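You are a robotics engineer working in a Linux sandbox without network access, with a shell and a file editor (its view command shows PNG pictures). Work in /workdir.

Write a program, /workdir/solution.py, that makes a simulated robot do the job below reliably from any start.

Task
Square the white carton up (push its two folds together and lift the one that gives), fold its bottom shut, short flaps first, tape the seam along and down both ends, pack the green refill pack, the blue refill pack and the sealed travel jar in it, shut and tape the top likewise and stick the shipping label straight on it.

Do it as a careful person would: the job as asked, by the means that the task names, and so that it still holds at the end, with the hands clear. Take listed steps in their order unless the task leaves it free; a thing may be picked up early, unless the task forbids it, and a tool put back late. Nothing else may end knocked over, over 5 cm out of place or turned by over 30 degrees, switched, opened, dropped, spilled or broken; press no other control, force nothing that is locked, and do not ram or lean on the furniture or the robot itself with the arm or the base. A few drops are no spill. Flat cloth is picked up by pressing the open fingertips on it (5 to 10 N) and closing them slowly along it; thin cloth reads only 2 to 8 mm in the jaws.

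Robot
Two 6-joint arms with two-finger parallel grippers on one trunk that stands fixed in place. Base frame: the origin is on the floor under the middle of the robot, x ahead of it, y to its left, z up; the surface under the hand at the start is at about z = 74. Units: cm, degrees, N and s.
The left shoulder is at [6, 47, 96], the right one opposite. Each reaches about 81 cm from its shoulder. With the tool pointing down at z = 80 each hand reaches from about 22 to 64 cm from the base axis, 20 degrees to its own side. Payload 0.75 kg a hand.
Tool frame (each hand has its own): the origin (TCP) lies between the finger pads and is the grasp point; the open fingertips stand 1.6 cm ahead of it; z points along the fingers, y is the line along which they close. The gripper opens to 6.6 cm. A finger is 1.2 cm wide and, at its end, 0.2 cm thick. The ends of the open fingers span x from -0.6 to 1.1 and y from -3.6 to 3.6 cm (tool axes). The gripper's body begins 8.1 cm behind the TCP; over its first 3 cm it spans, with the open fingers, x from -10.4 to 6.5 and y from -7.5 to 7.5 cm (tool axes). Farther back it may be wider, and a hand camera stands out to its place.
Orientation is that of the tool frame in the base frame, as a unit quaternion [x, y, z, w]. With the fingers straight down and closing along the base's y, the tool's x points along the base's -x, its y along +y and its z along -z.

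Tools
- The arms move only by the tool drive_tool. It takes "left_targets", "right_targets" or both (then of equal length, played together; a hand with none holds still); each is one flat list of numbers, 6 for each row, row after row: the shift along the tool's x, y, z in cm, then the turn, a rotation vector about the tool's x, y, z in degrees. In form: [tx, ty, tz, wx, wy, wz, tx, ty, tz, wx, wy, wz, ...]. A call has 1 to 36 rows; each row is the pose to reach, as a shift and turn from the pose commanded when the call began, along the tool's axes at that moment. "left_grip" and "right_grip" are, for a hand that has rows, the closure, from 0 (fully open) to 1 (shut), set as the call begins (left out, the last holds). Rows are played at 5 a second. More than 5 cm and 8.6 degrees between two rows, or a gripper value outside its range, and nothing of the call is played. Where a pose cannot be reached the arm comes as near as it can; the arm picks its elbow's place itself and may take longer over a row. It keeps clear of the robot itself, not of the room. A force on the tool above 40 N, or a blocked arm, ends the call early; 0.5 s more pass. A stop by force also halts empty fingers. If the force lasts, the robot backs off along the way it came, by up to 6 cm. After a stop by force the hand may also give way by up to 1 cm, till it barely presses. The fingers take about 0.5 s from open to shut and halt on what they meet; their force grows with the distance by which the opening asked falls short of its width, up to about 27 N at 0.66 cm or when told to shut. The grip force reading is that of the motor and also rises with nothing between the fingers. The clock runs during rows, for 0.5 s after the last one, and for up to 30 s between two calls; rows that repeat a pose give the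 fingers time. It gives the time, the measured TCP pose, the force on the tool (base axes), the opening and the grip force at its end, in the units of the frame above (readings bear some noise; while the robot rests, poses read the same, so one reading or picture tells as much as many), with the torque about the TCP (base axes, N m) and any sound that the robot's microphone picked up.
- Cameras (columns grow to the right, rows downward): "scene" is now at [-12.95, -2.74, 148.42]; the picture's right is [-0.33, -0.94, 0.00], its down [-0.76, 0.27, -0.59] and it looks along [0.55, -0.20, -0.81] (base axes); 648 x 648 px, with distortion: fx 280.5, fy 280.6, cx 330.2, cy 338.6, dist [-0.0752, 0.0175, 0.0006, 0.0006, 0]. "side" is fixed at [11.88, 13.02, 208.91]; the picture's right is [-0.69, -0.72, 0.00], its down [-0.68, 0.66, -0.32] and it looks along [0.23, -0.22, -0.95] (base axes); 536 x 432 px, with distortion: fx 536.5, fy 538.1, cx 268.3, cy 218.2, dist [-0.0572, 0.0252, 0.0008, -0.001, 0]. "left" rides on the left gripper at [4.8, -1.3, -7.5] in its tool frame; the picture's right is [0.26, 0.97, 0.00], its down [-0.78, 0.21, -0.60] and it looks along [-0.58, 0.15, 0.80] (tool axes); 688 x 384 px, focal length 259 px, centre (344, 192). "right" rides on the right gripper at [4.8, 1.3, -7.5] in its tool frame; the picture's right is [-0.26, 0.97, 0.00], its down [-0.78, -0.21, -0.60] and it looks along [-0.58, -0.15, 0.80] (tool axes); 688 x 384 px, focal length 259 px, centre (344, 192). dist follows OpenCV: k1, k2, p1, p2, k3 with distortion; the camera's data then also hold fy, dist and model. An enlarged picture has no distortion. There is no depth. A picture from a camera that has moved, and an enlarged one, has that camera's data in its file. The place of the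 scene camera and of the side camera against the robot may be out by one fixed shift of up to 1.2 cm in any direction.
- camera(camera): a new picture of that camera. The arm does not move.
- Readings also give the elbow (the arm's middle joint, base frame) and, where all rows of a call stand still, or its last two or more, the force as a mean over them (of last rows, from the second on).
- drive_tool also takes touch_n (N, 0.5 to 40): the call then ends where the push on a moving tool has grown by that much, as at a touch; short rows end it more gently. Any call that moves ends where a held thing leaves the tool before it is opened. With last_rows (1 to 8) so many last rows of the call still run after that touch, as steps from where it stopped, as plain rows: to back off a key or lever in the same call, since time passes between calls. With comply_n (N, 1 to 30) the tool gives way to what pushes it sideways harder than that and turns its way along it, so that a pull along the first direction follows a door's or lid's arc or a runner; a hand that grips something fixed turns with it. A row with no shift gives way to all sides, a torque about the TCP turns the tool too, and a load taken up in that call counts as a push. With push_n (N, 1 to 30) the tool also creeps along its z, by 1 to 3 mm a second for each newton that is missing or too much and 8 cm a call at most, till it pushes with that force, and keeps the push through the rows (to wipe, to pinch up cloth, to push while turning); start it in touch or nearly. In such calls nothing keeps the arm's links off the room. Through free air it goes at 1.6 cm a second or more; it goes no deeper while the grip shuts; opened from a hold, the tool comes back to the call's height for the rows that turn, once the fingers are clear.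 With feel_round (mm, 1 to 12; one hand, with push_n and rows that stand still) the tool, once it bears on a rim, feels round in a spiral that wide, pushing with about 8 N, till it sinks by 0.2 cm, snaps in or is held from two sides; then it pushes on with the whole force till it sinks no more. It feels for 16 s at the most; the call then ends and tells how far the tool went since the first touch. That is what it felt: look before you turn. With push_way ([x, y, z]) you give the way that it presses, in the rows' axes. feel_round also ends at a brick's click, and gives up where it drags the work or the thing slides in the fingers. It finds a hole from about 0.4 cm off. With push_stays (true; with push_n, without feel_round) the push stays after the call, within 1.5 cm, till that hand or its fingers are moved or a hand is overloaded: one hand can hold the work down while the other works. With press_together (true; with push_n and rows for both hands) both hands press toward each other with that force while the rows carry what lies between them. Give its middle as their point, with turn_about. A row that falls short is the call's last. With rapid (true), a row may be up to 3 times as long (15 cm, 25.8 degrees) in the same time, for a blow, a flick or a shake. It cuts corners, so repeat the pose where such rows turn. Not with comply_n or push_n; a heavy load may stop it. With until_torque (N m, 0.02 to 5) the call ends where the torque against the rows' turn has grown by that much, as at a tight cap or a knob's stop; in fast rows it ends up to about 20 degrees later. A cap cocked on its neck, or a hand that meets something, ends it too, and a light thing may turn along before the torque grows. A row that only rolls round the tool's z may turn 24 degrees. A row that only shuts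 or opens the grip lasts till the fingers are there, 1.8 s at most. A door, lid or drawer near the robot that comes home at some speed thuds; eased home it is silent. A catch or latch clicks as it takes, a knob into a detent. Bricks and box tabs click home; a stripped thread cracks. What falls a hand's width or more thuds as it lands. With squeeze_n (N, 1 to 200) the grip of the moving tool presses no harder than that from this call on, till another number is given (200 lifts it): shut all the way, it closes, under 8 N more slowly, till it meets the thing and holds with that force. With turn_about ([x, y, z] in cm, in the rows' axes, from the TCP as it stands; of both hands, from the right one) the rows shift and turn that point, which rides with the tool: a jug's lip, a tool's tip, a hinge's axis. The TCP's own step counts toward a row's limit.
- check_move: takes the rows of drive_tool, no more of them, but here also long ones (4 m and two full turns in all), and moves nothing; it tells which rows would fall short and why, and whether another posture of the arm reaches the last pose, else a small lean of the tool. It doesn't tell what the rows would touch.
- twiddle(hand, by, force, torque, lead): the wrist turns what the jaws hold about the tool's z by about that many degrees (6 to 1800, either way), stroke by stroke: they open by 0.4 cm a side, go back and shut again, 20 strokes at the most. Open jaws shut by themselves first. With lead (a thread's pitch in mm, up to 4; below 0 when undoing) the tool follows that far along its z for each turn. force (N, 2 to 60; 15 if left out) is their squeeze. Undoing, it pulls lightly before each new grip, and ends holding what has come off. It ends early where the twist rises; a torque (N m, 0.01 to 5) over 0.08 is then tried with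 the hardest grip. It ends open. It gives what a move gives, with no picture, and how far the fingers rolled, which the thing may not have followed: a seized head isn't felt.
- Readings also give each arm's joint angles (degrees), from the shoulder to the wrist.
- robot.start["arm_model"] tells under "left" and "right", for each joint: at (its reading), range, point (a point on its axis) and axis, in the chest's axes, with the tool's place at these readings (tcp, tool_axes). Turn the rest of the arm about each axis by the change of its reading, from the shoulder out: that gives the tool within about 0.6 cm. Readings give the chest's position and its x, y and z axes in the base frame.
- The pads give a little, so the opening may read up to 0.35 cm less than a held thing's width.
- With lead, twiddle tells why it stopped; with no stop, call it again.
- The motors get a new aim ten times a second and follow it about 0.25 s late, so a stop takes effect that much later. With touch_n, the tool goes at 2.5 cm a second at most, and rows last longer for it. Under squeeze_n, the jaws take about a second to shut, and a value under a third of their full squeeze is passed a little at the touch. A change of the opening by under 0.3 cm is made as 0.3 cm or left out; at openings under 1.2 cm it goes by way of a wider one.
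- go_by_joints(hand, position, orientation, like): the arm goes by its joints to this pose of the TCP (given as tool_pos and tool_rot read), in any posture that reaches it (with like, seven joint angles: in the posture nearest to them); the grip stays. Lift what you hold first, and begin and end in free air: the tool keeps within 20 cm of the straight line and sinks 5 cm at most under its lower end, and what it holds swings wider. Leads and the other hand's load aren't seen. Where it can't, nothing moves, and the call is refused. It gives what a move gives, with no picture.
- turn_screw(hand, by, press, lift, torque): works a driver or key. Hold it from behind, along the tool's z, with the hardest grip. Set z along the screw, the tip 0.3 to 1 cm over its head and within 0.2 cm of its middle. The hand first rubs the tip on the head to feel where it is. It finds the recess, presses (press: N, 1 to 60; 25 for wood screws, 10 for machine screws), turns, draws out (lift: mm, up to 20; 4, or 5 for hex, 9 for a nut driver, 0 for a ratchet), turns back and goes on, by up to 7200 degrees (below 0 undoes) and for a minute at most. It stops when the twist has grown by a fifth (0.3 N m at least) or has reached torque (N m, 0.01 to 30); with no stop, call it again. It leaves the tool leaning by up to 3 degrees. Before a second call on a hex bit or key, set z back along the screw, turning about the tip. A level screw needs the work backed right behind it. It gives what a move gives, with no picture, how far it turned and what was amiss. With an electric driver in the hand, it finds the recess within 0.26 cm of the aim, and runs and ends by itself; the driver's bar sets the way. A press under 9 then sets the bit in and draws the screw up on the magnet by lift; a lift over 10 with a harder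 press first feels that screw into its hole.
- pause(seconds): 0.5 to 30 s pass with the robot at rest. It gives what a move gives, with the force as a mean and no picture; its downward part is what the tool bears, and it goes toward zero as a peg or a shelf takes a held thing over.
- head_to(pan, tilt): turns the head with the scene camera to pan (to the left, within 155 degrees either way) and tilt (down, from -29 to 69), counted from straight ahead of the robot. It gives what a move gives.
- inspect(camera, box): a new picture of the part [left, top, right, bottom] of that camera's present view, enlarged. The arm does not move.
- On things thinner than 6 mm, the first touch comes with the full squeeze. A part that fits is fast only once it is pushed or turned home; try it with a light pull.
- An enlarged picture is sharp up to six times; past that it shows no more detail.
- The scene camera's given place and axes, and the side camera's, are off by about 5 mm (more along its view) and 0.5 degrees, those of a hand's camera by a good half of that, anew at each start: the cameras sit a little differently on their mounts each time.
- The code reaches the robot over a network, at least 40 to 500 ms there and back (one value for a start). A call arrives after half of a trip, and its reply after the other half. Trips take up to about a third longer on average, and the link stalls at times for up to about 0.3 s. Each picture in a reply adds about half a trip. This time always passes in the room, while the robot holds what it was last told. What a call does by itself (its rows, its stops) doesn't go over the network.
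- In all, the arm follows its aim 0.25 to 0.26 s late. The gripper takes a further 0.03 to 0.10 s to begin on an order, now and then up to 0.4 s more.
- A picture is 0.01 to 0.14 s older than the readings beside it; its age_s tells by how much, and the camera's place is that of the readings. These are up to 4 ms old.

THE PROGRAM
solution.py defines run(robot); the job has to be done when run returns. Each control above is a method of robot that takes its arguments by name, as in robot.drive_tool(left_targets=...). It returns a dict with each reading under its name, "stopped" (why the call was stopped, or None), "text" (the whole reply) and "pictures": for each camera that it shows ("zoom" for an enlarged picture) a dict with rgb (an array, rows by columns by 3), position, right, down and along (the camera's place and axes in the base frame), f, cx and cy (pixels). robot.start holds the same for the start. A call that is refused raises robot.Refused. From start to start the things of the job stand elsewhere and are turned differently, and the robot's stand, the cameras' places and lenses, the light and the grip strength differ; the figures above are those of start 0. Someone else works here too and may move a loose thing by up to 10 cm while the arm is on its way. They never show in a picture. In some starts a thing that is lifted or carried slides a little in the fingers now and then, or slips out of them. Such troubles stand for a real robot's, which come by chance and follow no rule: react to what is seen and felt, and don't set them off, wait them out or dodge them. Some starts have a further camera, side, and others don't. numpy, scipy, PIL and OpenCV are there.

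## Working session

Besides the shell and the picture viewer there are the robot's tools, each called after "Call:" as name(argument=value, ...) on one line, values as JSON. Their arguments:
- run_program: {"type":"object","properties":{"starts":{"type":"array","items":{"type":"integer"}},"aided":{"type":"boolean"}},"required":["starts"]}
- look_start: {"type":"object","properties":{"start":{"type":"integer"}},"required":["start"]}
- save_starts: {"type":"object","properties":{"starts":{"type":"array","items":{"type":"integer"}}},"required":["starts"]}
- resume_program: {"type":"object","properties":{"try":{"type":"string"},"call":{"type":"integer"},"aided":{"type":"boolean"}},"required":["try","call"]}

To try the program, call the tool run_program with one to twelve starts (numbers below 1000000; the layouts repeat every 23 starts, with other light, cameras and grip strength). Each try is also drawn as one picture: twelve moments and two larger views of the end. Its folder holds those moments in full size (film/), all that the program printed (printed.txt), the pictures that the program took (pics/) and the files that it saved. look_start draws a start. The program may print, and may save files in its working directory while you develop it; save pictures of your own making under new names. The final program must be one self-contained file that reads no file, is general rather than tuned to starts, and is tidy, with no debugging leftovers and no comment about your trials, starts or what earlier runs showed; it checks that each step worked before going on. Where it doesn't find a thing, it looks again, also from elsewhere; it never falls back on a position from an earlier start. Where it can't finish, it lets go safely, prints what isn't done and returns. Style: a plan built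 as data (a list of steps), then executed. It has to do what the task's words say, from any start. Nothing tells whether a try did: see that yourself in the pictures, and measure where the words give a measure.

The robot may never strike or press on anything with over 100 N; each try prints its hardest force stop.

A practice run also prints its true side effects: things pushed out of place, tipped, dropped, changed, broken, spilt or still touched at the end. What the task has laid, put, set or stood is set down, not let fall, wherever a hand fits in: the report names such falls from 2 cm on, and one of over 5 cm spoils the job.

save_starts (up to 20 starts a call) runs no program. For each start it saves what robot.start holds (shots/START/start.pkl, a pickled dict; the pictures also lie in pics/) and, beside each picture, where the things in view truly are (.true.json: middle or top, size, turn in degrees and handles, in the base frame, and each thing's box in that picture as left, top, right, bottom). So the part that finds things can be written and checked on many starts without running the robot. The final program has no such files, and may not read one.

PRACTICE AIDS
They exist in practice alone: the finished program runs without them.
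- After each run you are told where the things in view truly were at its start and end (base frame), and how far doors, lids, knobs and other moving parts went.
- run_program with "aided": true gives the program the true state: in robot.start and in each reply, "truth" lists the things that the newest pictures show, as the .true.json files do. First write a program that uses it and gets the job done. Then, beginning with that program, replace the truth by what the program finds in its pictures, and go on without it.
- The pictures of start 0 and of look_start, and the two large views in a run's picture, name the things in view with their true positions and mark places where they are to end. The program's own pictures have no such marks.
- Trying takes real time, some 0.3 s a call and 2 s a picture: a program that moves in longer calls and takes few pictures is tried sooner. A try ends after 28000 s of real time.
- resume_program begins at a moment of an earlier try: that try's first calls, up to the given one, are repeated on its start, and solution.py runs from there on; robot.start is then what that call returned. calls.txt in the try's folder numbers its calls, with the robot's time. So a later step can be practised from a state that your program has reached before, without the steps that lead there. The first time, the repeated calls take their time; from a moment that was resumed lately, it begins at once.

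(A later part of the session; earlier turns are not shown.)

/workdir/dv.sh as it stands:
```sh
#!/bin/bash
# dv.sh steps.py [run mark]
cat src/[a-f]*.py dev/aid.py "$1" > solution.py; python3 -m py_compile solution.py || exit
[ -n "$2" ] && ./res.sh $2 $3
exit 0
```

```bash
cd /workdir && cat src/c_eye.py src/d_fit.py src/d_model.py
```

```text
# ---------------------------------------------------------------- the scene camera

FINGER_END = np.array([*product((-0.17, 0.85), (0, 0.15), [1.6]), *product((-1.25, 1.4), (0.28, 1.5), [-1.4])])


class View:
    """One enlarged picture, with the camera's place corrected by `fix`."""

    def __init__(self, picture, fix):
        self.picture = picture
        self.rgb = np.asarray(picture['rgb'], np.float32)
        self.grey = self.rgb.mean(2)
        self.focal = vec(picture['f'], picture.get('fy', picture['f']))
        self.centre = vec(picture['cx'], picture['cy'])
        self.mend(fix)

    def mend(self, fix):
        given = np.column_stack([self.picture[axis] for axis in ('right', 'down', 'along')])
        self.axes = screw(0 * Z, fix[3:])[:3, :3] @ given
        self.eye = self.picture['position'] + fix[:3]

    def pixel(self, points):
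        local = (np.asarray(points) - self.eye) @ self.axes
        return local[..., :2] / local[..., 2:] * self.focal + self.centre

    def scale(self, point):
        """Pixels to the cm at this point."""
        return self.focal[0] / ((point - self.eye) @ self.axes[:, 2])

    def ground(self, pixels, z):
        """Where these pixels lie on the level plane at height z."""
        flat = (np.asarray(pixels) - self.centre) / self.focal
        rays = np.concatenate([flat, np.ones_like(flat[..., :1])], -1) @ self.axes.T
        return self.eye + rays * (z - self.eye[2]) / rays[..., 2:]

    def at(self, pixels, image=None):
        """The picture's values at these pixels; NaN outside it."""
        image = self.rgb if image is None else image
        flat = np.asarray(pixels, np.float32).reshape(-1, 2)
        grid = np.resize(flat, (len(flat) // 512 + 1, 512, 2))
        values = cv2.remap(image, grid, None, cv2.INTER_LINEAR, borderValue=(np.nan,) * 4)
        return values.reshape(-1, *image.shape[2:])[:len(flat)].reshape(np.shape(pixels)[:-1] + image.shape[2:])

    def hidden(self, points, balls):
        """Whether balls stand between the camera and each point."""
        rays, middles = np.asarray(points) - self.eye, balls[:, :3] - self.eye
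        along = unit(rays) @ middles.T
        aside = (middles ** 2).sum(1) - along ** 2
        return ((aside < balls[:, 3] ** 2) & (along < norm(rays)[..., None] + balls[:, 3])).any(-1)


class Eye:
    def __init__(self, robot):
        self.robot = robot
        self.fix = np.zeros(6)
        robot.head_to(pan=-10, tilt=50)
        self.whole = View(robot.camera(camera='scene')['pictures']['scene'], self.fix)

    def look(self, point, half):
        """An enlarged picture that spans `half` to each side of the point."""
        size = vec(*self.whole.grey.shape[::-1])
        radius = np.clip(half * self.whole.scale(point), size.min() / 12, size.min() / 2)
        middle = np.clip(self.whole.pixel(point), radius, size - radius)
        box = [int(v) for v in (*(middle - radius), *(middle + radius))]
        return View(self.robot.inspect(camera='scene', box=box)['pictures']['zoom'], self.fix)

    def look_from(self, arm):
        """A picture from the camera on this hand."""
        picture = self.robot.camera(camera=arm.name)['pictures'][arm.name]
        error = arm.pose @ inverse(arm.read)
        return View(picture, np.r_[carry(error, picture['position']) - picture['position'], turn_of(error)])

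    def mend(self, fix):
        self.fix = fix
        self.whole.mend(fix)


def finger_end(pose, gap, side):
    return carry(pose, (FINGER_END + gap / 2 * Y) * vec(1, side, 1))


def find_finger(view, end, radius):
    """The pixel of a fingertip, by the dark wedge of the finger's end; None where it isn't clear."""
    wedge = view.pixel(end)
    tip, root, scale = wedge[:4].mean(0), wedge[4:].mean(0), view.scale(end[0])
    half = int(3.6 * scale)
    inside = np.zeros((2 * half + 1,) * 2, np.uint8)
    cv2.fillConvexPoly(inside, cv2.convexHull(np.int32((wedge - tip + half) * 16)), 1, shift=4)
    depth = cv2.distanceTransform(inside, cv2.DIST_L2, 5) - cv2.distanceTransform(1 - inside, cv2.DIST_L2, 5)
    grid = np.dstack(np.meshgrid(*[np.arange(-half, half + 1)] * 2))
    band = (np.abs(depth) < 0.3 * scale) & (grid @ (root - tip) < 0.7 * norm(root - tip) ** 2)
    dark, light = band & (depth > 0), band & (depth < 0)
    kernel = np.float32(light / light.sum() - dark / dark.sum())
    bright = np.percentile(view.grey, 85)
    match = cv2.filter2D(np.clip((view.grey / bright - 0.4) / 0.2, 0, 1), -1, kernel)
    rows, columns = np.indices(match.shape)
    match[np.hypot(columns - tip[0], rows - tip[1]) > radius * scale] = 0
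    top = np.maximum(match - match.max() + 0.03, 0)
    if match.max() < 0.7:
        return None
    return vec((top * columns).sum(), (top * rows).sum()) / top.sum()


class Calibration:
    """Finds the camera's true place and the joints' zero errors from sightings of the fingertips."""

    DOUBT = np.r_[[0.9] * 3, [0.4] * 3, np.tile([0.7, 0.35, 0.35, 2.5, 2, 3.5, 0.25, 0.25, 0.2], 2)]

    def __init__(self, driver, eye):
        self.driver, self.eye = driver, eye
        self.errors = np.zeros(24)
        self.sightings, self.touches = [], []

    @staticmethod
    def zero(errors, arm):
        return errors[6:15] if arm.side > 0 else errors[15:]

    def tips(self, errors, view, arm, reads, gap):
        view.mend(errors[:6])
        ends = [finger_end(np.eye(4), gap, side)[:4].mean(0) for side in (-1, 1)]
        return view.pixel(carry(arm.true(reads, self.zero(errors, arm)), ends))

    def misses(self, errors):
        return np.array([(self.tips(errors, view, arm, read, gap)[k] - pixel) / view.scale(spot(read))
                         for view, arm, read, gap, k, pixel in self.sightings])

    def solve(self):
        def residuals(errors):
            miss = self.misses(errors).ravel() / 0.07
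            heights = [carry(arm.true(read, self.zero(errors, arm)), TIP)[2] - TABLE for arm, read in self.touches]
            return np.r_[miss / (1 + (miss / 2.5) ** 2) ** 0.25, np.array(heights) / 0.08, errors / self.DOUBT]
        self.errors = least_squares(residuals, self.errors, diff_step=1e-4, x_scale=self.DOUBT).x
        self.eye.mend(self.errors[:6])
        for arm in self.driver.arms:
            arm.zero = self.zero(self.errors, arm)

    def poses(self, arm, backdrop, count):
        """Poses that show both fingertips before a light ground and tell the most."""
        rng, poses = np.random.default_rng(1), []
        light = cv2.erode(cv2.medianBlur(backdrop.grey, 5), np.ones((13, 13)))
        for _ in range(1500):
            tip = rng.uniform((22, -15, 86), (52, 35, 106)) if arm.side > 0 else rng.uniform((22, -55, 86), (52, 5, 108))
            pose = shift(tip) @ spin(Z, rng.uniform(-130, 40) * arm.side) @ spin(Y, rng.uniform(100, 200))
            poses.append(pose @ spin(Z, rng.uniform(0, 360)) @ shift(-TIP))
        poses = np.array(poses)
        poses = poses[(arm.ease(poses) > 2) & (self.driver.room(arm, poses, gap=OPEN) > 2.5)]
        good = []
        for pose, balls in zip(poses, arm.balls(poses, OPEN)):
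            tips = carry(pose, [(0, -3.3, 0.8), (0, 3.3, 0.8)])
            sight = np.abs(unit(tips[0] - backdrop.eye) @ pose[:3, :3])
            good.append(sight[2] < 0.65 and sight[1] < 0.75
                        and not backdrop.hidden(tips, balls[6:] + vec(0, 0, 0, 2)).any()
                        and (backdrop.at(backdrop.pixel(tips), light) > 0.55 * np.percentile(light, 85)).all())
        poses = poses[np.array(good)]
        base = self.tips(0 * self.DOUBT, backdrop, arm, poses, OPEN)
        slopes = np.stack([self.tips(0.1 * step, backdrop, arm, poses, OPEN) - base
                           for step in np.diag(self.DOUBT)], -1).reshape(len(poses), 4, -1)
        slopes = slopes / (0.1 * 0.07 * backdrop.scale(spot(poses))[:, None, None])
        known, chosen = np.eye(24), []
        for _ in range(count):
            gains = np.linalg.slogdet(np.eye(4) + slopes @ np.linalg.inv(known) @ slopes.transpose(0, 2, 1))[1]
            gains[chosen] = -1
            chosen.append(gains.argmax())
            known += slopes[chosen[-1]].T @ slopes[chosen[-1]]
        return sorted(poses[chosen], key=lambda pose: arm.joints(pose)[5])

    def sight(self, arm):
        view = self.eye.look(spot(arm.pose), 13)
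        for k, side in enumerate((-1, 1)):
            pixel = find_finger(view, finger_end(arm.pose, arm.gap, side), 2.5)
            if pixel is not None:
                self.sightings.append((view, arm, arm.read, arm.gap, k, pixel))


# ---------------------------------------------------------------- fitting models to a picture
# A model is an array of probes (x, y, z, tangent x, y, z, kind, weight). Each says what should show at
# its place: an edge along the tangent, or a colour.

EDGE, BUSY, GREEN, BLUE, YELLOW, TAN, DARK, LIGHT, MASKED = 0, *range(8, 16)
BLURS = (1.0, 0.35, 0.11)


def probes(points, kind, weight=1.0, tangents=0.0):
    rows = np.zeros(np.shape(points)[:-1] + (8,))
    rows[..., :3], rows[..., 3:6], rows[..., 6], rows[..., 7] = points, tangents, kind, weight
    return rows


def stroke(a, b, count, weight=1.0):
    a, b = np.asarray(a, float)[..., None, :], np.asarray(b, float)[..., None, :]
    return probes(a + (b - a) * ((np.arange(count) + 0.5) / count)[:, None], EDGE, weight, unit(b - a))


def outline(points, weight=1.0):
    points = np.asarray(points, float)
    return np.concatenate([stroke(a, b, 1 + int(norm(b - a) / 0.8), weight)
                           for a, b in zip(points, np.roll(points, -1, 0))])


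def ring(x, y, z, radius, kind, weight=1.0, arc=(0, 360)):
    angles = np.linspace(*arc, 4 + int(radius * abs(arc[1] - arc[0]) / 50), endpoint=False)
    spokes = np.stack([cos(angles), sin(angles), 0 * angles], -1)
    return probes(vec(x, y, z) + radius * spokes, kind, weight, np.cross(Z, spokes))


def patch(xs, ys, z, kind, weight=1.0):
    return probes(np.array(list(product(xs, ys, [z])), float), kind, weight)


def rectangle(x, y, z):
    return [(x, y, z), (-x, y, z), (-x, -y, z), (x, -y, z)]


def posed(poses, model):
    """The model's probes at each of these poses."""
    moved = carry(poses, model[..., :3])
    return np.concatenate([moved, model[..., 3:6] @ np.swapaxes(poses[..., :3, :3], -1, -2),
                           np.broadcast_to(model[..., 6:], moved.shape[:-1] + (2,))], -1)


def levels(params, z):
    """Level poses at height z from rows that begin with x, y and yaw."""
    poses = spin(Z, params[..., 2])
    poses[..., :2, 3], poses[..., 2, 3] = params[..., :2], z
    return poses


class Features:
    """Maps of a picture's edges and colours, without the arms, at three degrees of blur."""

    def __init__(self, view, point, balls, white):
        self.view, scale = view, view.scale(point)
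        rgb = cv2.GaussianBlur(view.rgb, (0, 0), 1.0)
        hue, colour, value = cv2.split(cv2.cvtColor(np.float32(rgb / white), cv2.COLOR_RGB2HSV))
        arms = np.zeros(value.shape, np.uint8)
        for ball in balls[(balls[:, :3] - view.eye) @ view.axes[:, 2] > balls[:, 3] + 1]:
            cv2.circle(arms, np.int32(view.pixel(ball[:3])).tolist(), int((ball[3] + 1.2) * view.scale(ball[:3])), 1, -1)
        arms = cv2.dilate(arms & (value < 0.55) & (colour < 0.35), np.ones((7, 7), np.uint8))

        def tinted(low, high, least):
            return (hue > low) & (hue < high) & (colour > least) & (value > 0.15)

        edges = self.edges(rgb) * (1 - arms)
        colours = np.float32([tinted(80, 165, 0.3), tinted(190, 240, 0.33), tinted(38, 62, 0.45), tinted(8, 38, 0.38),
                              value < 0.6, (value > 0.85) & (colour < 0.2)]) * (1 - arms)
        self.maps = []
        for blur in BLURS:
            sigma = max(blur * scale, 1.0)
            maps = [self.blurred(edge, sigma) * sigma * 2.5 for edge in (*edges, edges.max(0))]
            maps += [self.blurred(layer, sigma * 0.6) for layer in (*colours, np.float32(arms))]
            maps = np.uint8(np.clip(maps, 0, 1) * 255)
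            maps[:, [0, -1]] = maps[:, :, [0, -1]] = 0
            maps[MASKED, [0, -1]] = maps[MASKED, :, [0, -1]] = 255
            self.maps.append(maps)

    @staticmethod
    def blurred(image, sigma):
        if sigma < 3:
            return cv2.GaussianBlur(image, (0, 0), sigma)
        small = cv2.resize(image, None, fx=1 / 3, fy=1 / 3, interpolation=cv2.INTER_AREA)
        return cv2.resize(cv2.GaussianBlur(small, (0, 0), sigma / 3), image.shape[::-1])

    @staticmethod
    def edges(rgb):
        """Thin edges, sorted into eight directions."""
        mix = np.float32([[0.33, 0.34, 0.33], [0.25, 0, -0.25], [-0.15, 0.3, -0.15]])
        logs = np.log(rgb + 25) @ mix.T
        across, down = cv2.Sobel(logs, -1, 1, 0) / 8, cv2.Sobel(logs, -1, 0, 1) / 8
        strongest = np.hypot(across, down).argmax(2)[..., None]
        across, down = (np.take_along_axis(slope, strongest, 2)[..., 0] for slope in (across, down))
        strength = np.hypot(across, down) + 1e-9
        rows, columns = np.indices(strength.shape, np.float32)
        crest = np.all([strength >= cv2.remap(strength, columns + k * across / strength, rows + k * down / strength,
                                              cv2.INTER_LINEAR) for k in (-1, 1)], 0)
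        weight = crest * np.clip((strength / np.median(strength) - 2) / 3, 0, 1)
        angle = atan(across, -down)
        return np.float32([weight * np.maximum(cos(2 * (angle - 22.5 * k)), 0) ** 3 for k in range(8)])

    def values(self, model, blur=2, kind=None):
        pixels = self.view.pixel(model[..., :3])
        if kind is None:
            way = self.view.pixel(model[..., :3] + 0.2 * model[..., 3:6]) - pixels
            kind = np.where(model[..., 6] == EDGE, np.rint(atan(way[..., 1], way[..., 0]) / 22.5) % 8, model[..., 6])
        maps = self.maps[blur]
        pixels = np.clip(np.rint(pixels), 0, vec(*maps.shape[:0:-1]) - 1).astype(int)
        return maps[np.asarray(kind, int), pixels[..., 1], pixels[..., 0]] / 255

    def score(self, model, blur):
        return (self.values(model, blur) * model[..., 7]).sum(-1)

    def quality(self, model):
        """The share of the model that the picture bears out, of all that the arms leave in view."""
        weight = np.maximum(model[:, 7], 0)
        return self.score(model, 2) / max(weight @ (1 - self.values(model, 2, MASKED)), 0.4 * weight.sum())

    def fit(self, model, start, spread, steps):
        """The parameters, within start +- spread, at which model(parameters) fits best.

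        `steps` are the changes that move the model by about 1 cm; the first three are searched together.
        """
        rng = np.random.default_rng(0)
        start, spread, steps = (np.asarray(v, float) for v in (start, spread, steps))

        def ranked(cloud, blur):
            cloud = np.clip(cloud, start - spread, start + spread)
            scores = np.concatenate([self.score(model(part), blur) for part in np.array_split(cloud, 1 + len(cloud) // 800)])
            return cloud[np.argsort(-scores)]

        def refined(best, stages):
            for blur, width in stages:
                if width > 0.3:
                    for k in range(3, len(start)):
                        scan = np.linspace(-1, 1, 3 + int(8 * spread[k] / steps[k])) * spread[k] + start[k] - best[k]
                        best = ranked(best + np.outer(scan, np.eye(len(start))[k]), blur)[0]
                jumps = rng.normal(size=(120, len(start))) * (rng.random((120, len(start))) < max(0.5, 2.5 / len(start)))
                best = ranked(best + jumps * steps * width * (np.arange(120) > 0)[:, None], blur)[0]
            return best

        count = int(np.clip(np.prod(1 + 1.5 * spread[:3] / steps[:3]), 100, 30000))
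        cloud = start + spread * rng.uniform(-1, 1, (count, len(start))) * (np.arange(len(start)) < 3)
        cloud, seeds = ranked(cloud, 0), [start]
        while len(seeds) < 7 and len(cloud):
            seeds.append(cloud[0])
            cloud = cloud[norm((cloud - cloud[0]) / steps) > 2.5]
        rough = [refined(seed, ((0, 0.6), (1, 0.5), (1, 0.25), (2, 0.15))) for seed in seeds]
        return refined(ranked(np.array(rough), 2)[0], ((1, 0.31), (2, 0.15), (2, 0.08), (2, 0.05)))


# ---------------------------------------------------------------- the things

END, SIDE = 11.175, 7.675          # from the carton's middle to the middle of its end and side walls
WALL, FLAP, CARD = 6.05, 7.6, 0.35  # half the walls' height, the flaps' length, the card's thickness
ON_FLAPS, ON_BOTTOM = TABLE + 2 * WALL + FLAP, TABLE + 2 * WALL + CARD / 2
GOODS = {'green pack': vec(5.75, 2.6, 2), 'blue pack': vec(5.75, 2.6, 2), 'jar': vec(2.8, 2.8, 5.1)}
FEEDER, LABEL = vec(6, 6, 3.7), vec(5.7, 3.8, 0)

# The gun's axes: x runs from the handle to the nose, y toward the roll; the origin is in the roller.
GUN_GRIP, GUN_HEIGHT = vec(-23.0, 3.8, 0), 2.9
GUN_BALLS = np.array([(-27.5, 3.8, 0, 2.2), (-19, 3.8, 0, 2.2), (-10.5, 6.2, 0, 6), (-4, 2.5, 0, 3.2), (0, 0, 0, 2.6)])


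def tube_balls(shears):
    """Balls along the rims of the lying carton, from the middle of the wall that it lies on."""
    return np.array([(x + up * 2 * SIDE * cos(shear), y, 0.5 + up * 2 * SIDE * sin(shear), 0.3)
                     for shear, x, y, up in product(shears, np.linspace(-END, END, 5), (-13.6, -7, 0, 7, 13.6),
                                                    (0, 0.33, 0.67, 1))])


def box_balls(half, middle=(0, 0, 0)):
    """Small balls all over a box."""
    grid = product(*[np.linspace(-h, h, 2 + int(h / 2.5)) for h in half])
    return np.array([(*(np.array(point) + middle), 0.3) for point in grid])


def placed(pose, balls):
    points = carry(pose, balls[:, :3])
    return np.concatenate([points, np.broadcast_to(balls[:, 3:], points.shape[:-1] + (1,))], -1)


def pack_model(colour):
    return np.concatenate([outline(rectangle(*GOODS['green pack'])),
                           patch((-5.4, -4, -2.3), (-2.2, -1.2, 1.2, 2.2), 2, colour, 2),
                           patch((-1.4, 0.5, 3, 5.4), (-2.3, 0, 2.3), 2, LIGHT)])


GOODS_MODELS = {
    'green pack': pack_model(GREEN), 'blue pack': pack_model(BLUE),
    'jar': np.concatenate([ring(0, 0, 5.1, 0.4, YELLOW, 2), ring(0, 0, 5.1, 1.05, YELLOW, 2), ring(0, 0, 5.1, 1.3, EDGE),
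                           ring(0, 0, 5.1, 1.8, TAN), ring(0, 0, 5.1, 2.85, EDGE, 0.5)])}
LABEL_MODEL = np.concatenate([outline(rectangle(*LABEL)), patch(np.linspace(-5.3, 5.3, 8), (-3.5, 3.5), 0, LIGHT, 1.5),
                              patch(np.linspace(-3, 6.4, 8), (-4.5, 4.5), 0, DARK, 1.5),
                              patch([6.4], (-3, -1, 1, 3), 0, DARK, 1.5)])
LYING_GUN_MODEL = np.concatenate([
    ring(-10.55, 6.2, 2.5, 5.4, EDGE), ring(-10.55, 6.2, 2.5, 3.7, EDGE), ring(-10.55, 6.2, 2.5, 4.6, TAN),
    ring(-10.55, 6.2, 2.5, 2.6, BLUE), ring(0, 0, 2.7, 1.2, EDGE, 2), ring(0, 0, 2.7, 0.7, DARK, 2),
    patch(np.linspace(-29, -17.5, 10), (3.2, 4.4), 1.5, BLUE, 1.5),
    patch(np.linspace(-29, -19, 8), (1.8, 7.2), 1.5, BLUE, -1)])


def carton_panels(shear, upper, lower):
    """The corner and the two sides of each wall and flap, about the carton's middle.

    `upper` and `lower` are the angles of the left, right, near and far flap at each end.
    """
    along = 11 * X + np.zeros(np.shape(shear) + (3,))
    across = 7.5 * np.stack([cos(shear), sin(shear), 0 * shear], -1)
    panels = []
    for k, (middle, half) in enumerate(((-along, across), (along, -across), (-across, -along), (across, along))):
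        out = np.cross(Z, unit(half))
        middle, reach = middle + out * CARD / 2, WALL - 0.4 * (k < 2)
        panels.append((middle - half - reach * Z, 2 * half, 2 * reach * Z + 0 * half))
        half = half - 0.3 * unit(half)
        for up, angles in ((Z, upper), (-Z, lower)):
            angle = np.asarray(angles)[..., k, None]
            panels.append((middle - half + reach * up, 2 * half, FLAP * (up * cos(angle) - out * sin(angle))))
    return np.moveaxis(np.array(panels), (0, 1), (-3, -2))


def carton_layout():
    """The carton's probes: on which panel each lies, where, along which of its sides, its kind and weight."""
    rows = []
    for panel in range(12):
        count, wall = (7 if panel < 6 else 10), panel % 3 == 0
        for s in (np.arange(count) + 0.5) / count:
            rows += [] if wall else [(panel, s, 0, 1, EDGE, 0.6), (panel, s, 1, 1, EDGE, 1.2)]
        for t in (np.arange(7 if wall else 4) + 0.5) / (7 if wall else 4):
            rows += [(panel, s, t, 2, EDGE, 1) for s in ((0,) if wall else (0, 1))]
        rows += [(panel, s, t, 1, BUSY, -0.7) for s in (0.2, 0.4, 0.6, 0.8) for t in (0.33, 0.67)]
    return np.array(rows)


CARTON_LAYOUT = carton_layout()


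def carton_model(panels, layout=CARTON_LAYOUT):
    own = panels[..., layout[:, 0].astype(int), :, :]
    points = own[..., 0, :] + layout[:, 1:2] * own[..., 1, :] + layout[:, 2:3] * own[..., 2, :]
    return probes(points, layout[:, 4], layout[:, 5], unit(np.where(layout[:, 3:4] == 1, own[..., 1, :], own[..., 2, :])))


def in_view(points, eye, panels):
    """Whether no panel stands between the eye and each point."""
    rays = unit(eye - points)[:, None, :, None] + np.zeros((len(panels), 1, 1))
    sides = np.broadcast_to(np.swapaxes(panels[:, 1:], 1, 2), rays.shape[:-1] + (2,))
    offsets = (points[:, None] - panels[:, 0])[..., None]
    s, t, distance = np.moveaxis(np.linalg.solve(np.concatenate([sides, -rays], -1), offsets)[..., 0], -1, 0)
    return ~((np.abs(s - 0.5) < 0.52) & (np.abs(t - 0.5) < 0.52) & (distance > 0.45)).any(1)
```

```bash
cd /workdir && cat src/e_sight.py dev/aid.py dev/dry.py res.sh dry.sh tmp/t2.py
```

```text
# ---------------------------------------------------------------- seeing the things

class Sight:
    """Knows where the things are. Each see_ method looks anew and tells whether the thing has moved."""

    def __init__(self, robot):
        self.driver, self.eye = Driver(robot), Eye(robot)
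        self.calibration = Calibration(self.driver, self.eye)
        self.goods, self.shear = {}, 2

    def features(self, point, half=None, hand=None):
        """Of the scene camera's picture about a point, or of the picture from a hand."""
        balls = np.concatenate([arm.balls(arm.pose) for arm in self.driver.arms])
        if hand is None:
            return Features(self.eye.look(point, half), point, balls, self.white)
        view = self.eye.look_from(hand)
        grey = (view.grey > 0.45 * np.percentile(view.grey, 95)) & (np.ptp(view.rgb, axis=2) < 0.25 * view.grey)
        return Features(view, point, balls, np.percentile(view.rgb[grey], 35, axis=0))

    @staticmethod
    def locate(features, model, pose, spread):
        """Fit a rigid model that lies level, near this pose."""
        z, size = pose[2, 3], norm(model[:, :2]).mean()
        found = features.fit(lambda params: posed(levels(params, z), model),
                             (*spot(pose)[:2], heading(pose)), spread, (1, 1, 50 / size))
        return levels(found, z), features.quality(posed(levels(found, z), model))

    def find(self, name, model, pose, spreads, least):
        """Look for a thing ever more widely about this pose, and then closely where it seems to be."""
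        size = norm(model[:, :2]).max()
        for spread in spreads:
            found, quality = self.locate(self.features(spot(pose), max(spread[:2]) + size), model, pose, spread)
            if max(spread[:2]) > 15:
                found, quality = self.locate(self.features(spot(found), 4 + size), model, found, (3, 3, min(15, spread[2])))
            if quality > least:
                return found
        raise Trouble(f'the {name} is not to be seen')

    def see_table(self):
        """The table's colour, which stands for white, and its front edge."""
        view = self.eye.look(vec(40, -10, TABLE), 50)
        xs = np.arange(16, 38, 0.2)
        grid = np.dstack(np.broadcast_arrays(xs, np.arange(-60, 38.0)[:, None], TABLE))
        rgb = view.at(view.pixel(grid))
        self.white = np.nanmedian(rgb[:, xs > 32], (0, 1))
        profile = np.nanmedian(rgb.mean(2), axis=0)
        self.edge = xs[2 + np.argmax(profile[4:] - profile[:-4])]

    def see_all(self):
        self.see_table()
        blocks, middle = self.driver.blocks, self.edge + 18
        for name, half in GOODS.items():
            self.goods.setdefault(name, level(middle, 10, TABLE + half[2], 0))
            self.see_item(name, (24, 32))
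        self.set_label(self.find('label', LABEL_MODEL, level(middle + 10, 8, TABLE + 7.5, 0), [(20, 22, 45)], 0.6))
        self.gun = level(middle + 15, -62, TABLE + GUN_HEIGHT, 0)
        self.see_gun((24, 24, 45))
        self.flat = level(middle, -18, TABLE, -80)
        self.see_lying((18, 18, 32))
        far = carry(self.flat, [(-END, 14, 0), (26, 14, 0)])
        front = max(min(far[:, 0].max() + 1, 62), self.edge + 38)
        blocks['leaflet'] = (shift(front + 15, far[:, 1].mean(), 87), vec(15, 26, 14))
        blocks.pop('unseen', None)

    def set_label(self, label):
        self.label = label
        self.driver.blocks.update(feeder=(label @ shift(2.6, 0, -3.8), FEEDER), label=(label, LABEL - 0.7))

    def set_item(self, name, pose):
        self.goods[name] = pose
        self.driver.blocks[name] = (pose, GOODS[name])

    def see_item(self, name, reach=(12, 12)):
        old, turn = self.goods[name], 0 if name == 'jar' else 180
        new = self.find(name, GOODS_MODELS[name], old, [(*reach, turn), (35, 40, turn)], 0.55)
        self.set_item(name, new @ spin(Z, 180 * round(wrap(heading(old) - heading(new)) / 180)))
        return strides(old, self.goods[name], 0.5, 6) > 1

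    def see_item_from(self, arm, name):
        """Tells whether the item lies under the hand."""
        old = self.goods[name]
        new, self.quality = self.locate(self.features(spot(old), hand=arm), GOODS_MODELS[name], old,
                                        (2, 2, 0 if name == 'jar' else 15))
        if self.quality > 0.42:
            self.set_item(name, new)
        return self.quality > 0.42

    def see_gun(self, spread=(12, 12, 40)):
        old = self.gun
        self.gun = self.find('tape gun', LYING_GUN_MODEL, old, [spread, (30, 30, 60)], 0.5)
        self.driver.blocks['gun'] = (self.gun @ shift(-14, 5, 0), vec(15.5, 6.7, GUN_HEIGHT))
        return strides(old, self.gun, 0.5, 3) > 1

    def fit_carton(self, features, shape, start, spread, steps):
        """Fit the carton; shape(parameters) gives its pose and its panels."""
        for _ in range(2):
            pose, panels = shape(np.asarray(start, float))
            shown = in_view(carton_model(panels)[:, :3], carry(inverse(pose), features.view.eye), panels)

            def model(params, layout=CARTON_LAYOUT[shown]):
                poses, panels = shape(params)
                return posed(poses, carton_model(panels, layout))

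            start = features.fit(model, start, spread, steps)
            spread = np.minimum(spread, np.asarray(steps) * 1.5)
        return start, features.quality(model(start))

    def set_lying(self, flat, shear):
        self.flat, self.shear = flat, shear
        lean, height = SIDE * cos(shear), SIDE * sin(shear) + CARD / 2
        self.driver.blocks['carton'] = (flat @ shift(lean, 0, height), vec(END + abs(lean) + 0.2, WALL + FLAP, height))

    @staticmethod
    def lying_shape(params):
        shear = params[..., 3]
        middle = spin(X, 90 + 0 * shear)
        middle[..., 0, 3], middle[..., 2, 3] = 7.5 * cos(shear), CARD + 7.5 * sin(shear)
        return levels(params, TABLE) @ middle, carton_panels(shear, np.zeros(4), np.zeros(4))

    def see_lying(self, spread=(11, 11, 25), give=0):
        """`give` is by how much the walls' angle may have changed."""
        old = self.flat
        features = self.features(carry(old, (7.5 * cos(self.shear), 0, 7.5 * sin(self.shear))), 18 + max(spread[:2]))
        found, self.quality = self.fit_carton(features, self.lying_shape, (*spot(old)[:2], heading(old), self.shear),
                                              (*spread, give), (1, 1, 4, 4))
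        if self.quality < 0.25:
            raise Trouble('the carton is not to be seen')
        self.set_lying(levels(found, TABLE), found[3])
        return strides(old, self.flat, 1, 4) > 1

    def set_standing(self, top):
        self.top = top
        height = FLAP * max(cos(self.flaps).max(), 0.05)
        self.driver.blocks['carton'] = (top @ shift(0, 0, height - 14), vec(END + 0.5, SIDE + 0.5, 14))

    def standing_shape(self, params):
        lower = np.full(4, 0 if self.top[2, 3] > ON_BOTTOM + 1 else 90)
        return levels(params, self.top[2, 3] - WALL), carton_panels(params[..., 3], params[..., 4:], lower)

    def see_standing(self, spread=(11, 11, 25), give=(30, 30, 30, 30)):
        """`give` is by how much the angles of the left, right, near and far flap may have changed."""
        old = self.top
        features = self.features(carry(old, -3 * Z), 19 + max(spread[:2]))
        found, self.quality = self.fit_carton(
            features, self.standing_shape, (*spot(old)[:2], heading(old), self.shear, *self.flaps),
            (*spread, 12 * (self.shear != 90), *give), (1, 1, 4, 6, 8, 8, 8, 8))
        if self.quality < 0.25:
            raise Trouble('the carton is not to be seen')
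        self.shear, self.flaps = found[3], found[4:]
        self.set_standing(levels(found, old[2, 3]))
        return strides(old, self.top, 1, 4) > 1
import pickle,base64,time,json,io,zlib
from PIL import Image
np.set_printoptions(precision=1,suppress=True,linewidth=170)
class Count:
    def __init__(s,r,n=0): s._r=r; s.n=n; s.start=r.start; s.Refused=r.Refused; s.T={}; s.time=r.start['time']; s.note(r.start)
    def note(s,r):
        s.time=r.get('time',s.time); s.fresh=r.get('truth') or []
        for t in s.fresh: s.T[t['name'].replace('white carton ','')]=dict(t,time=s.time)
    def __getattr__(s,k):
        f=getattr(s._r,k)
        def g(**kw):
            s.n+=1; r=f(**kw); s.note(r)
            ex=[l for l in r.get('text','').split('\n') if 'heard' in l or 'reach' in l]
            if (r.get('stopped') and 'as was asked' not in r['stopped']) or ex: print('   [%d %s]'%(s.n,k),(r.get('stopped') or '').replace('the force on the tool passed its limit','F').replace('stopped in ','')[:70],[e[:110] for e in ex])
            if 0: print('   push',[(h[0],r[h+'_contact_force']) for h in('left','right') if h+'_targets' in kw],[l[:200] for l in r['text'].split('\n') if 'push' in l])
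            return r
        return g
def P(T): return '(%.1f %.1f %.1f y%.0f)'%(*spot(T),heading(T))
def rep(j,tag,*arms):
    for a in arms or j.driver.arms: print('  ',tag,a.name[0],'tip',carry(a.pose,TIP),'err',spot(a.pose)-spot(a.aim),'F',a.force,'w',a.gap,'ease %.1f'%a.ease(a.pose))
def truth(j):
    r=j.driver.robot; T={}; j.packs={}
    for c in('scene','side'):
        try: r.camera(camera=c)
        except Exception: continue
        for t in r.fresh:
            T[t['name'].replace('white carton ','')]=t
            if t['name']=='refill pack': j.packs[tuple(t['centre'])]=t
    return T
def snap(j,name,point=None,half=22):
    if point is None: point=spot(j.top) if hasattr(j,'top') else carry(j.flat,(6,0,5))
    v=j.eye.look(point,half); j.k=getattr(j,'k',0)+1; n='v%03d_%s'%(j.k,name); Image.fromarray(np.asarray(v.picture['rgb'])).save(n+'.png')
    meta=dict(pic={k:x for k,x in v.picture.items() if k!='rgb'},fix=j.eye.fix,truth=j.driver.robot.fresh,arms=[(a.name,a.pose,a.gap,a.load) for a in j.driver.arms],state={k:x for k,x in j.__dict__.items() if k in('flat','top','shear','gun','goods','edge','hold')},blocks=j.driver.blocks)
    pickle.dump(meta,open(n+'.pkl','wb')); return v
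def angles(T): return ' '.join('%s=%d'%(''.join(x[0] for x in n.split()),t['now']) for n,t in sorted(T.items()) if 'now' in t)
def tube(T):
    """centre, u along front wall, v toward top flaps, shear"""
    g=lambda n:np.array(T[n]['centre']) if n in T else None
    w=[n for n in('left wall','right wall','back wall') if n in T]
    th=T[w[0]]['now'] if w[0]!='back wall' else 180-T[w[0]]['now']; v=-unit(T[w[0]]['axis'])
    n=[n for n in T if n.endswith('flap') and n.startswith(('front','back'))][0]
    u=unit(T[n]['axis'])*(1 if n.startswith('front')==('top' in n) else -1); e=u*cos(th)+np.cross(u,v)*sin(th)
    M=[c+d for c,d in((g('white carton'),e*7.5+np.cross(u,v)*.175),(g('back wall'),-e*7.5-np.cross(u,v)*.175)) if c is not None]
    if not M: M=[c+d for c,d in((g('left wall'),u*END),(g('right wall'),-u*END)) if c is not None]
    return np.mean(M,0),u,v,th
def true_gun(j,T):
    t=T['blue tape gun']; H=np.array(t['handles'][0]); d=unit(np.array(t['centre'])-H)
    y0=j.right.pose[:3,1] if len(j.right.load) or t['tilt']>3 else np.cross(Z,d); y0=unit(y0-d*(d@y0)); best=None
    for y1 in(y0,-y0):
      for ph in np.arange(-15,15.1,0.25):
        y=spin(d,ph)[:3,:3]@y1; a=d*cos(10.5)-y*sin(10.5); bb=y*cos(10.5)+d*sin(10.5); n=np.cross(a,bb)
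        e=wrap(atan(a[1],a[0])-t['yaw'])**2*(a[0]**2+a[1]**2)+(np.degrees(np.arccos(np.clip(n[2],-1,1)))-t['tilt'])**2+0.003*ph*ph+(50 if bb[1]<0 else 0)
        if best is None or e<best[0]: best=(e,a,bb,n)
    e,a,bb,n=best; return frame(H+a*23.15-bb*3.8,n,bb)
def tcar(j):
    T=truth(j)
    try:
        M,u,v,th=tube(T); return M,u,v,th,T
    except Exception: return None,None,None,None,T
LOG=[]
_play=Driver.play
def play(d,paths,*a,**k):
    r=_play(d,paths,*a,**k)
    for arm in paths:
        if not arm.adrift: LOG.append((arm.name,arm.sent,arm.read,arm.force,np.array(d.reply[arm.name+'_ft_torque']),len(arm.load)))
    if getattr(d,'loud',0): print('     [%d]'%d.robot.n,*['%s tip %s err %s F %s w %.1f'%(a.name[0],carry(inverse(d.ref())@a.pose,TIP),(spot(a.pose)-spot(a.aim))@d.ref()[:3,:3],a.force@d.ref()[:3,:3],a.gap) for a in paths],'' if r else 'STOP')
    return r
Driver.play=play
def loud(j,on=1): j.driver.loud=on; Driver.ref=lambda d:j.top if hasattr(j,'top') else j.flat
class Aided(Job):
    def see_item_from(j,arm,name):
        old=j.goods[name]; r=Job.see_item_from(j,arm,name); print('   v%d hand'%j.keep('hand'),name,P(old),'->',P(j.goods[name]),'q %.2f'%j.quality); return r
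    def features(j,*a,**k):
        f=Job.features(j,*a,**k); j.lastview=f.view; return f
    def keep(j,name,T=None):
        v=j.lastview; j.k=getattr(j,'k',0)+1; n='v%03d_%s'%(j.k,name); Image.fromarray(np.asarray(v.picture['rgb'])).save(n+'.png')
        meta=dict(pic={k:x for k,x in v.picture.items() if k!='rgb'},fix=j.eye.fix,truth=T,arms=[(a.name,a.pose,a.gap,a.load) for a in j.driver.arms],state={k:x for k,x in j.__dict__.items() if isinstance(x,(np.ndarray,float,int,dict))},blocks=j.driver.blocks)
        pickle.dump(meta,open(n+'.pkl','wb')); return j.k
    def see_all(j):
        Job.see_all(j); print('edge %.1f'%j.edge,'gun',P(j.gun),'label',P(j.label),[P(g) for g in j.goods.values()])
    def see_item(j,name,*a):
        old=j.goods[name]; m=Job.see_item(j,name,*a)
        if m and not a: print('   moved',name,P(old),P(j.goods[name]))
        return m
    def see_lying(j,*a):
        try: return Job.see_lying(j,*a)
        finally:
            M,u,v,th,T=tcar(j); k=j.keep('lying',T); s=''
            if M is not None: C=M-u*7.5*cos(th); s='true (%.1f %.1f y%.0f) z %.1f sh %.0f'%(C[0],C[1],atan(u[1],u[0]),M[2],th)
            print('   v%d lying'%k,P(j.flat),'sh %.0f q %.2f'%(j.shear,j.quality),s)
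    def see_standing(j,*a,**kw):
        try: return Job.see_standing(j,*a,**kw)
        finally:
            M,u,v,th,T=tcar(j); k=j.keep('top',T); s=''
            if M is not None:
                up=v*np.sign(v[2]); u=u*np.sign(u@j.top[:3,0]); O=M+up*WALL; e='bottom' if v[2]<0 else 'top'
                s='true (%.1f %.1f y%.0f) z %.1f tilt %.0f sh %.0f '%(O[0],O[1],atan(u[1],u[0]),O[2],np.degrees(np.arccos(min(1,up[2]))),th)+angles({n:t for n,t in T.items() if e in n})
            print('   v%d top'%k,P(j.top),'sh %.0f'%j.shear,j.flaps.round(),'q %.2f'%j.quality,s)
def mark(j,i):
    r=j.driver.robot; keep=j.calibration.sightings,j.eye.whole; j.driver.robot=j.eye.robot=None; j.calibration.sightings=[]
    w=j.eye.whole=View(dict(j.eye.whole.picture,rgb=np.zeros((648,648,3),np.uint8)),j.eye.fix); reply=j.driver.reply; j.driver.reply={k:x for k,x in reply.items() if k not in('pictures','truth')}
    own=lambda o:{k:x for k,x in o.__dict__.items() if k not in('driver','eye','calibration','left','right','arms','whole','robot','sightings','touches') and not isinstance(x,(View,Arm))}
    st=dict(n=r.n,i=i,job=own(j),driver=own(j.driver),left=own(j.left),right=own(j.right),eye=own(j.eye),pic={k:x for k,x in w.picture.items() if k!='rgb'})
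    pickle.dump(st,open('mark_%s.pkl'%i,'wb')); j.driver.robot=j.eye.robot=r; j.calibration.sightings,j.eye.whole=keep; j.driver.reply=reply
def begin(robot,cls):
    if 'RESUME' not in globals(): return cls(Count(robot)),0
    st=pickle.loads(base64.b64decode(RESUME)); r=Count(robot,st['n']); j=cls.__new__(cls); j.__dict__.update(st['job'])
    d=j.driver=Driver.__new__(Driver); d.__dict__.update(st['driver']); d.robot=r; d.left,d.right=d.arms=j.left,j.right=Arm('left'),Arm('right'); j.left.__dict__.update(st['left']); j.right.__dict__.update(st['right'])
    e=j.eye=Eye.__new__(Eye); e.__dict__.update(st['eye']); e.robot=r; e.whole=View(dict(st['pic'],rgb=np.zeros((648,648,3),np.uint8)),e.fix); j.calibration=Calibration(d,e)
    if 'sag' not in st['left']: j.left.sag=j.right.sag=vec(0,.55,.35,0,0,0)
    return j,st['i']
def run(robot):
    j,i0=begin(robot,Aided); loud(j,0)
    for i,(name,*args) in list(enumerate(STEPS))[i0:]:
        t0=time.process_time(); loud(j,name in globals().get('LOUD',()))
        try: (getattr(j,name) if hasattr(j,name) else lambda *a:globals()[name](j,*a))(*args)
        except Trouble as e: print('TROUBLE',name,e); rep(j,'at'); snap(j,'trouble',half=30); return
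        pickle.dump(LOG,open('log.pkl','wb')); mark(j,i+1); print('#%d %s done: call %d t=%.0f cpu %.0f margin %.1f'%(i+1,name,j.driver.robot.n,j.driver.robot.time,time.process_time()-t0,getattr(j,'margin',0)))
import glob,pickle,sys,time,traceback
src=''.join(open(f).read() for f in sorted(glob.glob('/workdir/src/[a-f]*.py'))); exec(compile(src,'/workdir/tmp/all.py','exec')); open('/workdir/tmp/all.py','w').write(src)
exec(open('/workdir/dev/draw.py').read())
np.set_printoptions(precision=1,suppress=True,linewidth=170)
def P(T): return '(%.1f %.1f %.1f y%.0f)'%(*spot(T),heading(T))
class Stub:
    def __init__(s,poses):
        s.p=dict(poses); s.w={'left':6.6,'right':6.6}; s.t=0; s.hold={'left':0,'right':0}; s.start=s.reply(); s.n=0
    def reply(s):
        r=dict(stopped=None,text='',time=s.t)
        for h,p in s.p.items():
            r[h+'_tool_pos']=spot(p); r[h+'_tool_rot']=Rotation.from_matrix(p[:3,:3]).as_quat(); r[h+'_width']=s.w[h]; r[h+'_contact_force']=[0,0,0]; r[h+'_joint angles']=[0]*7
        return r
    def drive_tool(s,**k):
        s.n+=1
        for h in s.p:
            if h+'_targets' in k:
                rows=np.reshape(k[h+'_targets'],(-1,6)); T=[np.eye(4)]+[screw(r[:3],r[3:]) for r in rows]
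                assert len(rows)<=36
                assert max(strides(a,b,5,8.6) for a,b in zip(T,T[1:]))<=1,'row too long'
                s.p[h]=s.p[h]@T[-1]; n=len(rows)
            if h+'_grip' in k: s.w[h]=max(6.6*(1-k[h+'_grip']),s.hold[h])
        s.t+=n*.2+.7; return s.reply()
    def go_by_joints(s,**k): return s.reply()
    def pause(s,**k): return s.reply()
def load(run,mark,cls):
    st=pickle.load(open(glob.glob('/workdir/runs/%s*/mark_%s.pkl'%(run,mark))[0],'rb')); j=cls.__new__(cls); j.__dict__.update(st['job'])
    d=j.driver=Driver.__new__(Driver); d.__dict__.update(st['driver']); d.left,d.right=d.arms=j.left,j.right=Arm('left'),Arm('right'); j.left.__dict__.update(st['left']); j.right.__dict__.update(st['right'])
    d.robot=Stub({a.name:a.sent for a in d.arms}); d.note(d.robot.start)
    e=j.eye=Eye.__new__(Eye); e.__dict__.update(st['eye']); e.whole=View(dict(st['pic'],rgb=np.zeros((648,648,3),np.uint8)),e.fix)
    return j
class Dry(Job):
    def see_item(j,*a): return False
    def see_item_from(j,*a): return True
    def see_gun(j,*a): return False
    def see_lying(j,spread=None,give=0):
        j.set_lying(j.flat,j.shear); return False
    def see_standing(j,*a,**k): j.set_standing(j.top); return False
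    def take(j,arm,name,grasp):
        j.driver.robot.hold[arm.name]=2*GOODS[name][1]-.15
        try: return Job.take(j,arm,name,grasp)
        finally: j.driver.robot.hold[arm.name]=0
    def stand_up(j):
        j.driver.robot.hold['right']=.3; Job.stand_up(j); j.driver.robot.hold['right']=0
sys.path.insert(0,'/workdir/dev'); import lay
def fresh(s,cls):
    T=lay.truth(s); st=pickle.load(open('/workdir/shots/%d/start.pkl'%s,'rb')); j=cls.__new__(cls)
    d=j.driver=Driver(Stub({'left':frame((22,52,108),-Z,Y),'right':frame((22,-70,108),-Z,Y)})); j.left,j.right=d.arms; j.goods={}; j.shear=2
    for a in d.arms: a.adrift=False
    e=j.eye=Eye.__new__(Eye); e.fix=np.zeros(6); e.whole=View(st['pictures']['scene'],e.fix); e.look=lambda *a:e.whole; Sight.see_table(j)
    for n,t in zip(('green pack','blue pack'),[t for n,t in T.items() if n.startswith('refill')]): j.set_item(n,level(*t['centre'],t['yaw']))
    j.set_item('jar',level(*T['sealed travel jar']['centre'],0)); t=T['shipping label']; j.set_label(level(*t['centre'],wrap(t['yaw']+90,180)))
    if 'white carton' not in T: t=T['white carton back wall'] if 'white carton back wall' in T else None; y=T['white carton inside']['yaw']; T['white carton']=dict(centre=vec(*T['white carton inside']['top'])+5.5*vec(cos(y+90),sin(y+90),0),yaw=y)
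    t=T['white carton']; j.set_lying(level(*t['centre'][:2],74,t['yaw']),2)
    if 'blue tape gun' in T: t=T['blue tape gun']; j.gun=level(*t['handles'][0][:2],74+GUN_HEIGHT,t['yaw'])@shift(-GUN_GRIP)
    else: j.gun=level(64,-64,76.9,0)
    d.blocks['gun']=(j.gun@shift(-14,5,0),vec(15.5,6.7,GUN_HEIGHT))
    far=carry(j.flat,[(-END,14,0),(26,14,0)]); d.blocks['leaflet']=(shift(max(min(far[:,0].max()+1,62),j.edge+38)+15,far[:,1].mean(),87),vec(15,26,14))
    return j
def dryrun(starts,steps,cls=Dry):
    for s in starts:
        j=fresh(s,cls); out='%2d e%.0f'%(s,j.edge); t0=time.time()
        for name,*a in steps:
            j.margin=None
            try: getattr(j,name)(*a)
            except Trouble as e: out+=' !!%s: %s'%(name,e); break
            if j.margin is not None: out+=' %s %s m%.1f'%(name[:5],P(j.top if hasattr(j,'top') else j.flat).replace(' 74.0','').replace(' 93.7','').replace(' 86.3',''),j.margin)
        print(out,'t%.0f cpu%.0f'%(j.driver.robot.t,time.time()-t0),flush=True)
#!/bin/bash
# res.sh run mark [offset]: embed a saved state
python3 - "$1" "$2" "${3:-0}" <<'P'
import sys,base64,pickle,glob
f=glob.glob('/workdir/runs/%s*/mark_%s.pkl'%(sys.argv[1],sys.argv[2]))[0]; d=pickle.load(open(f,'rb')); d['n']+=int(sys.argv[3])
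open('/workdir/solution.py','a').write('\nRESUME=%r\n'%base64.b64encode(pickle.dumps(d)).decode()); print(f.split('/')[-2],'call',d['n'])
P
#!/bin/bash
export OMP_NUM_THREADS=1 OPENBLAS_NUM_THREADS=1; python3 ${1:-tmp/t.py} 0 > tmp/o0 2>&1 & python3 ${1:-tmp/t.py} 1 > tmp/o1 2>&1; wait
if grep -q Traceback tmp/o0 tmp/o1; then grep -A30 Traceback tmp/o0 tmp/o1 -h | grep -v '\^\^' | tail -12 | cut -c1-200; fi; cat tmp/o0 tmp/o1 | grep '^ \?[0-9]' | sort -n | cut -c1-${2:-200}
exec(open('/workdir/dev/dry.py').read())
def why(j,arm,ways,skip=()):
    ways=np.array(ways); d=j.driver
    for w in ways.reshape(-1,*ways.shape[-3:]):
        b=arm.balls(w,OPEN); g={n:box_gap(x,b).min() for n,x in [('plat',PLATFORM),('mast',MAST),*d.blocks.items()] if n not in skip}; g['table']=(b[...,6:,2]-b[...,6:,3]).min()-74; n=min(g,key=g.get)
        print('  ease',arm.ease(w),'q5',arm.joints(w)[:,4].round(),'q6',arm.joints(w)[:,5].round(),'r',norm(arm.wrist(w)).round(),n,'%.1f'%g[n])
```

```bash
cd /workdir && cat > dev/s1.py <<'E'
STEPS=[('survey',),('clear_goods',),('drag_flat',),('square_up',),('stand_up',),('crease',1),('crease',-1),('fold_long_flaps',)]
LOUD=['crease','fold_long_flaps']
E
./dv.sh dev/s1.py 094 4
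```

```text
094_start12 call 170
```

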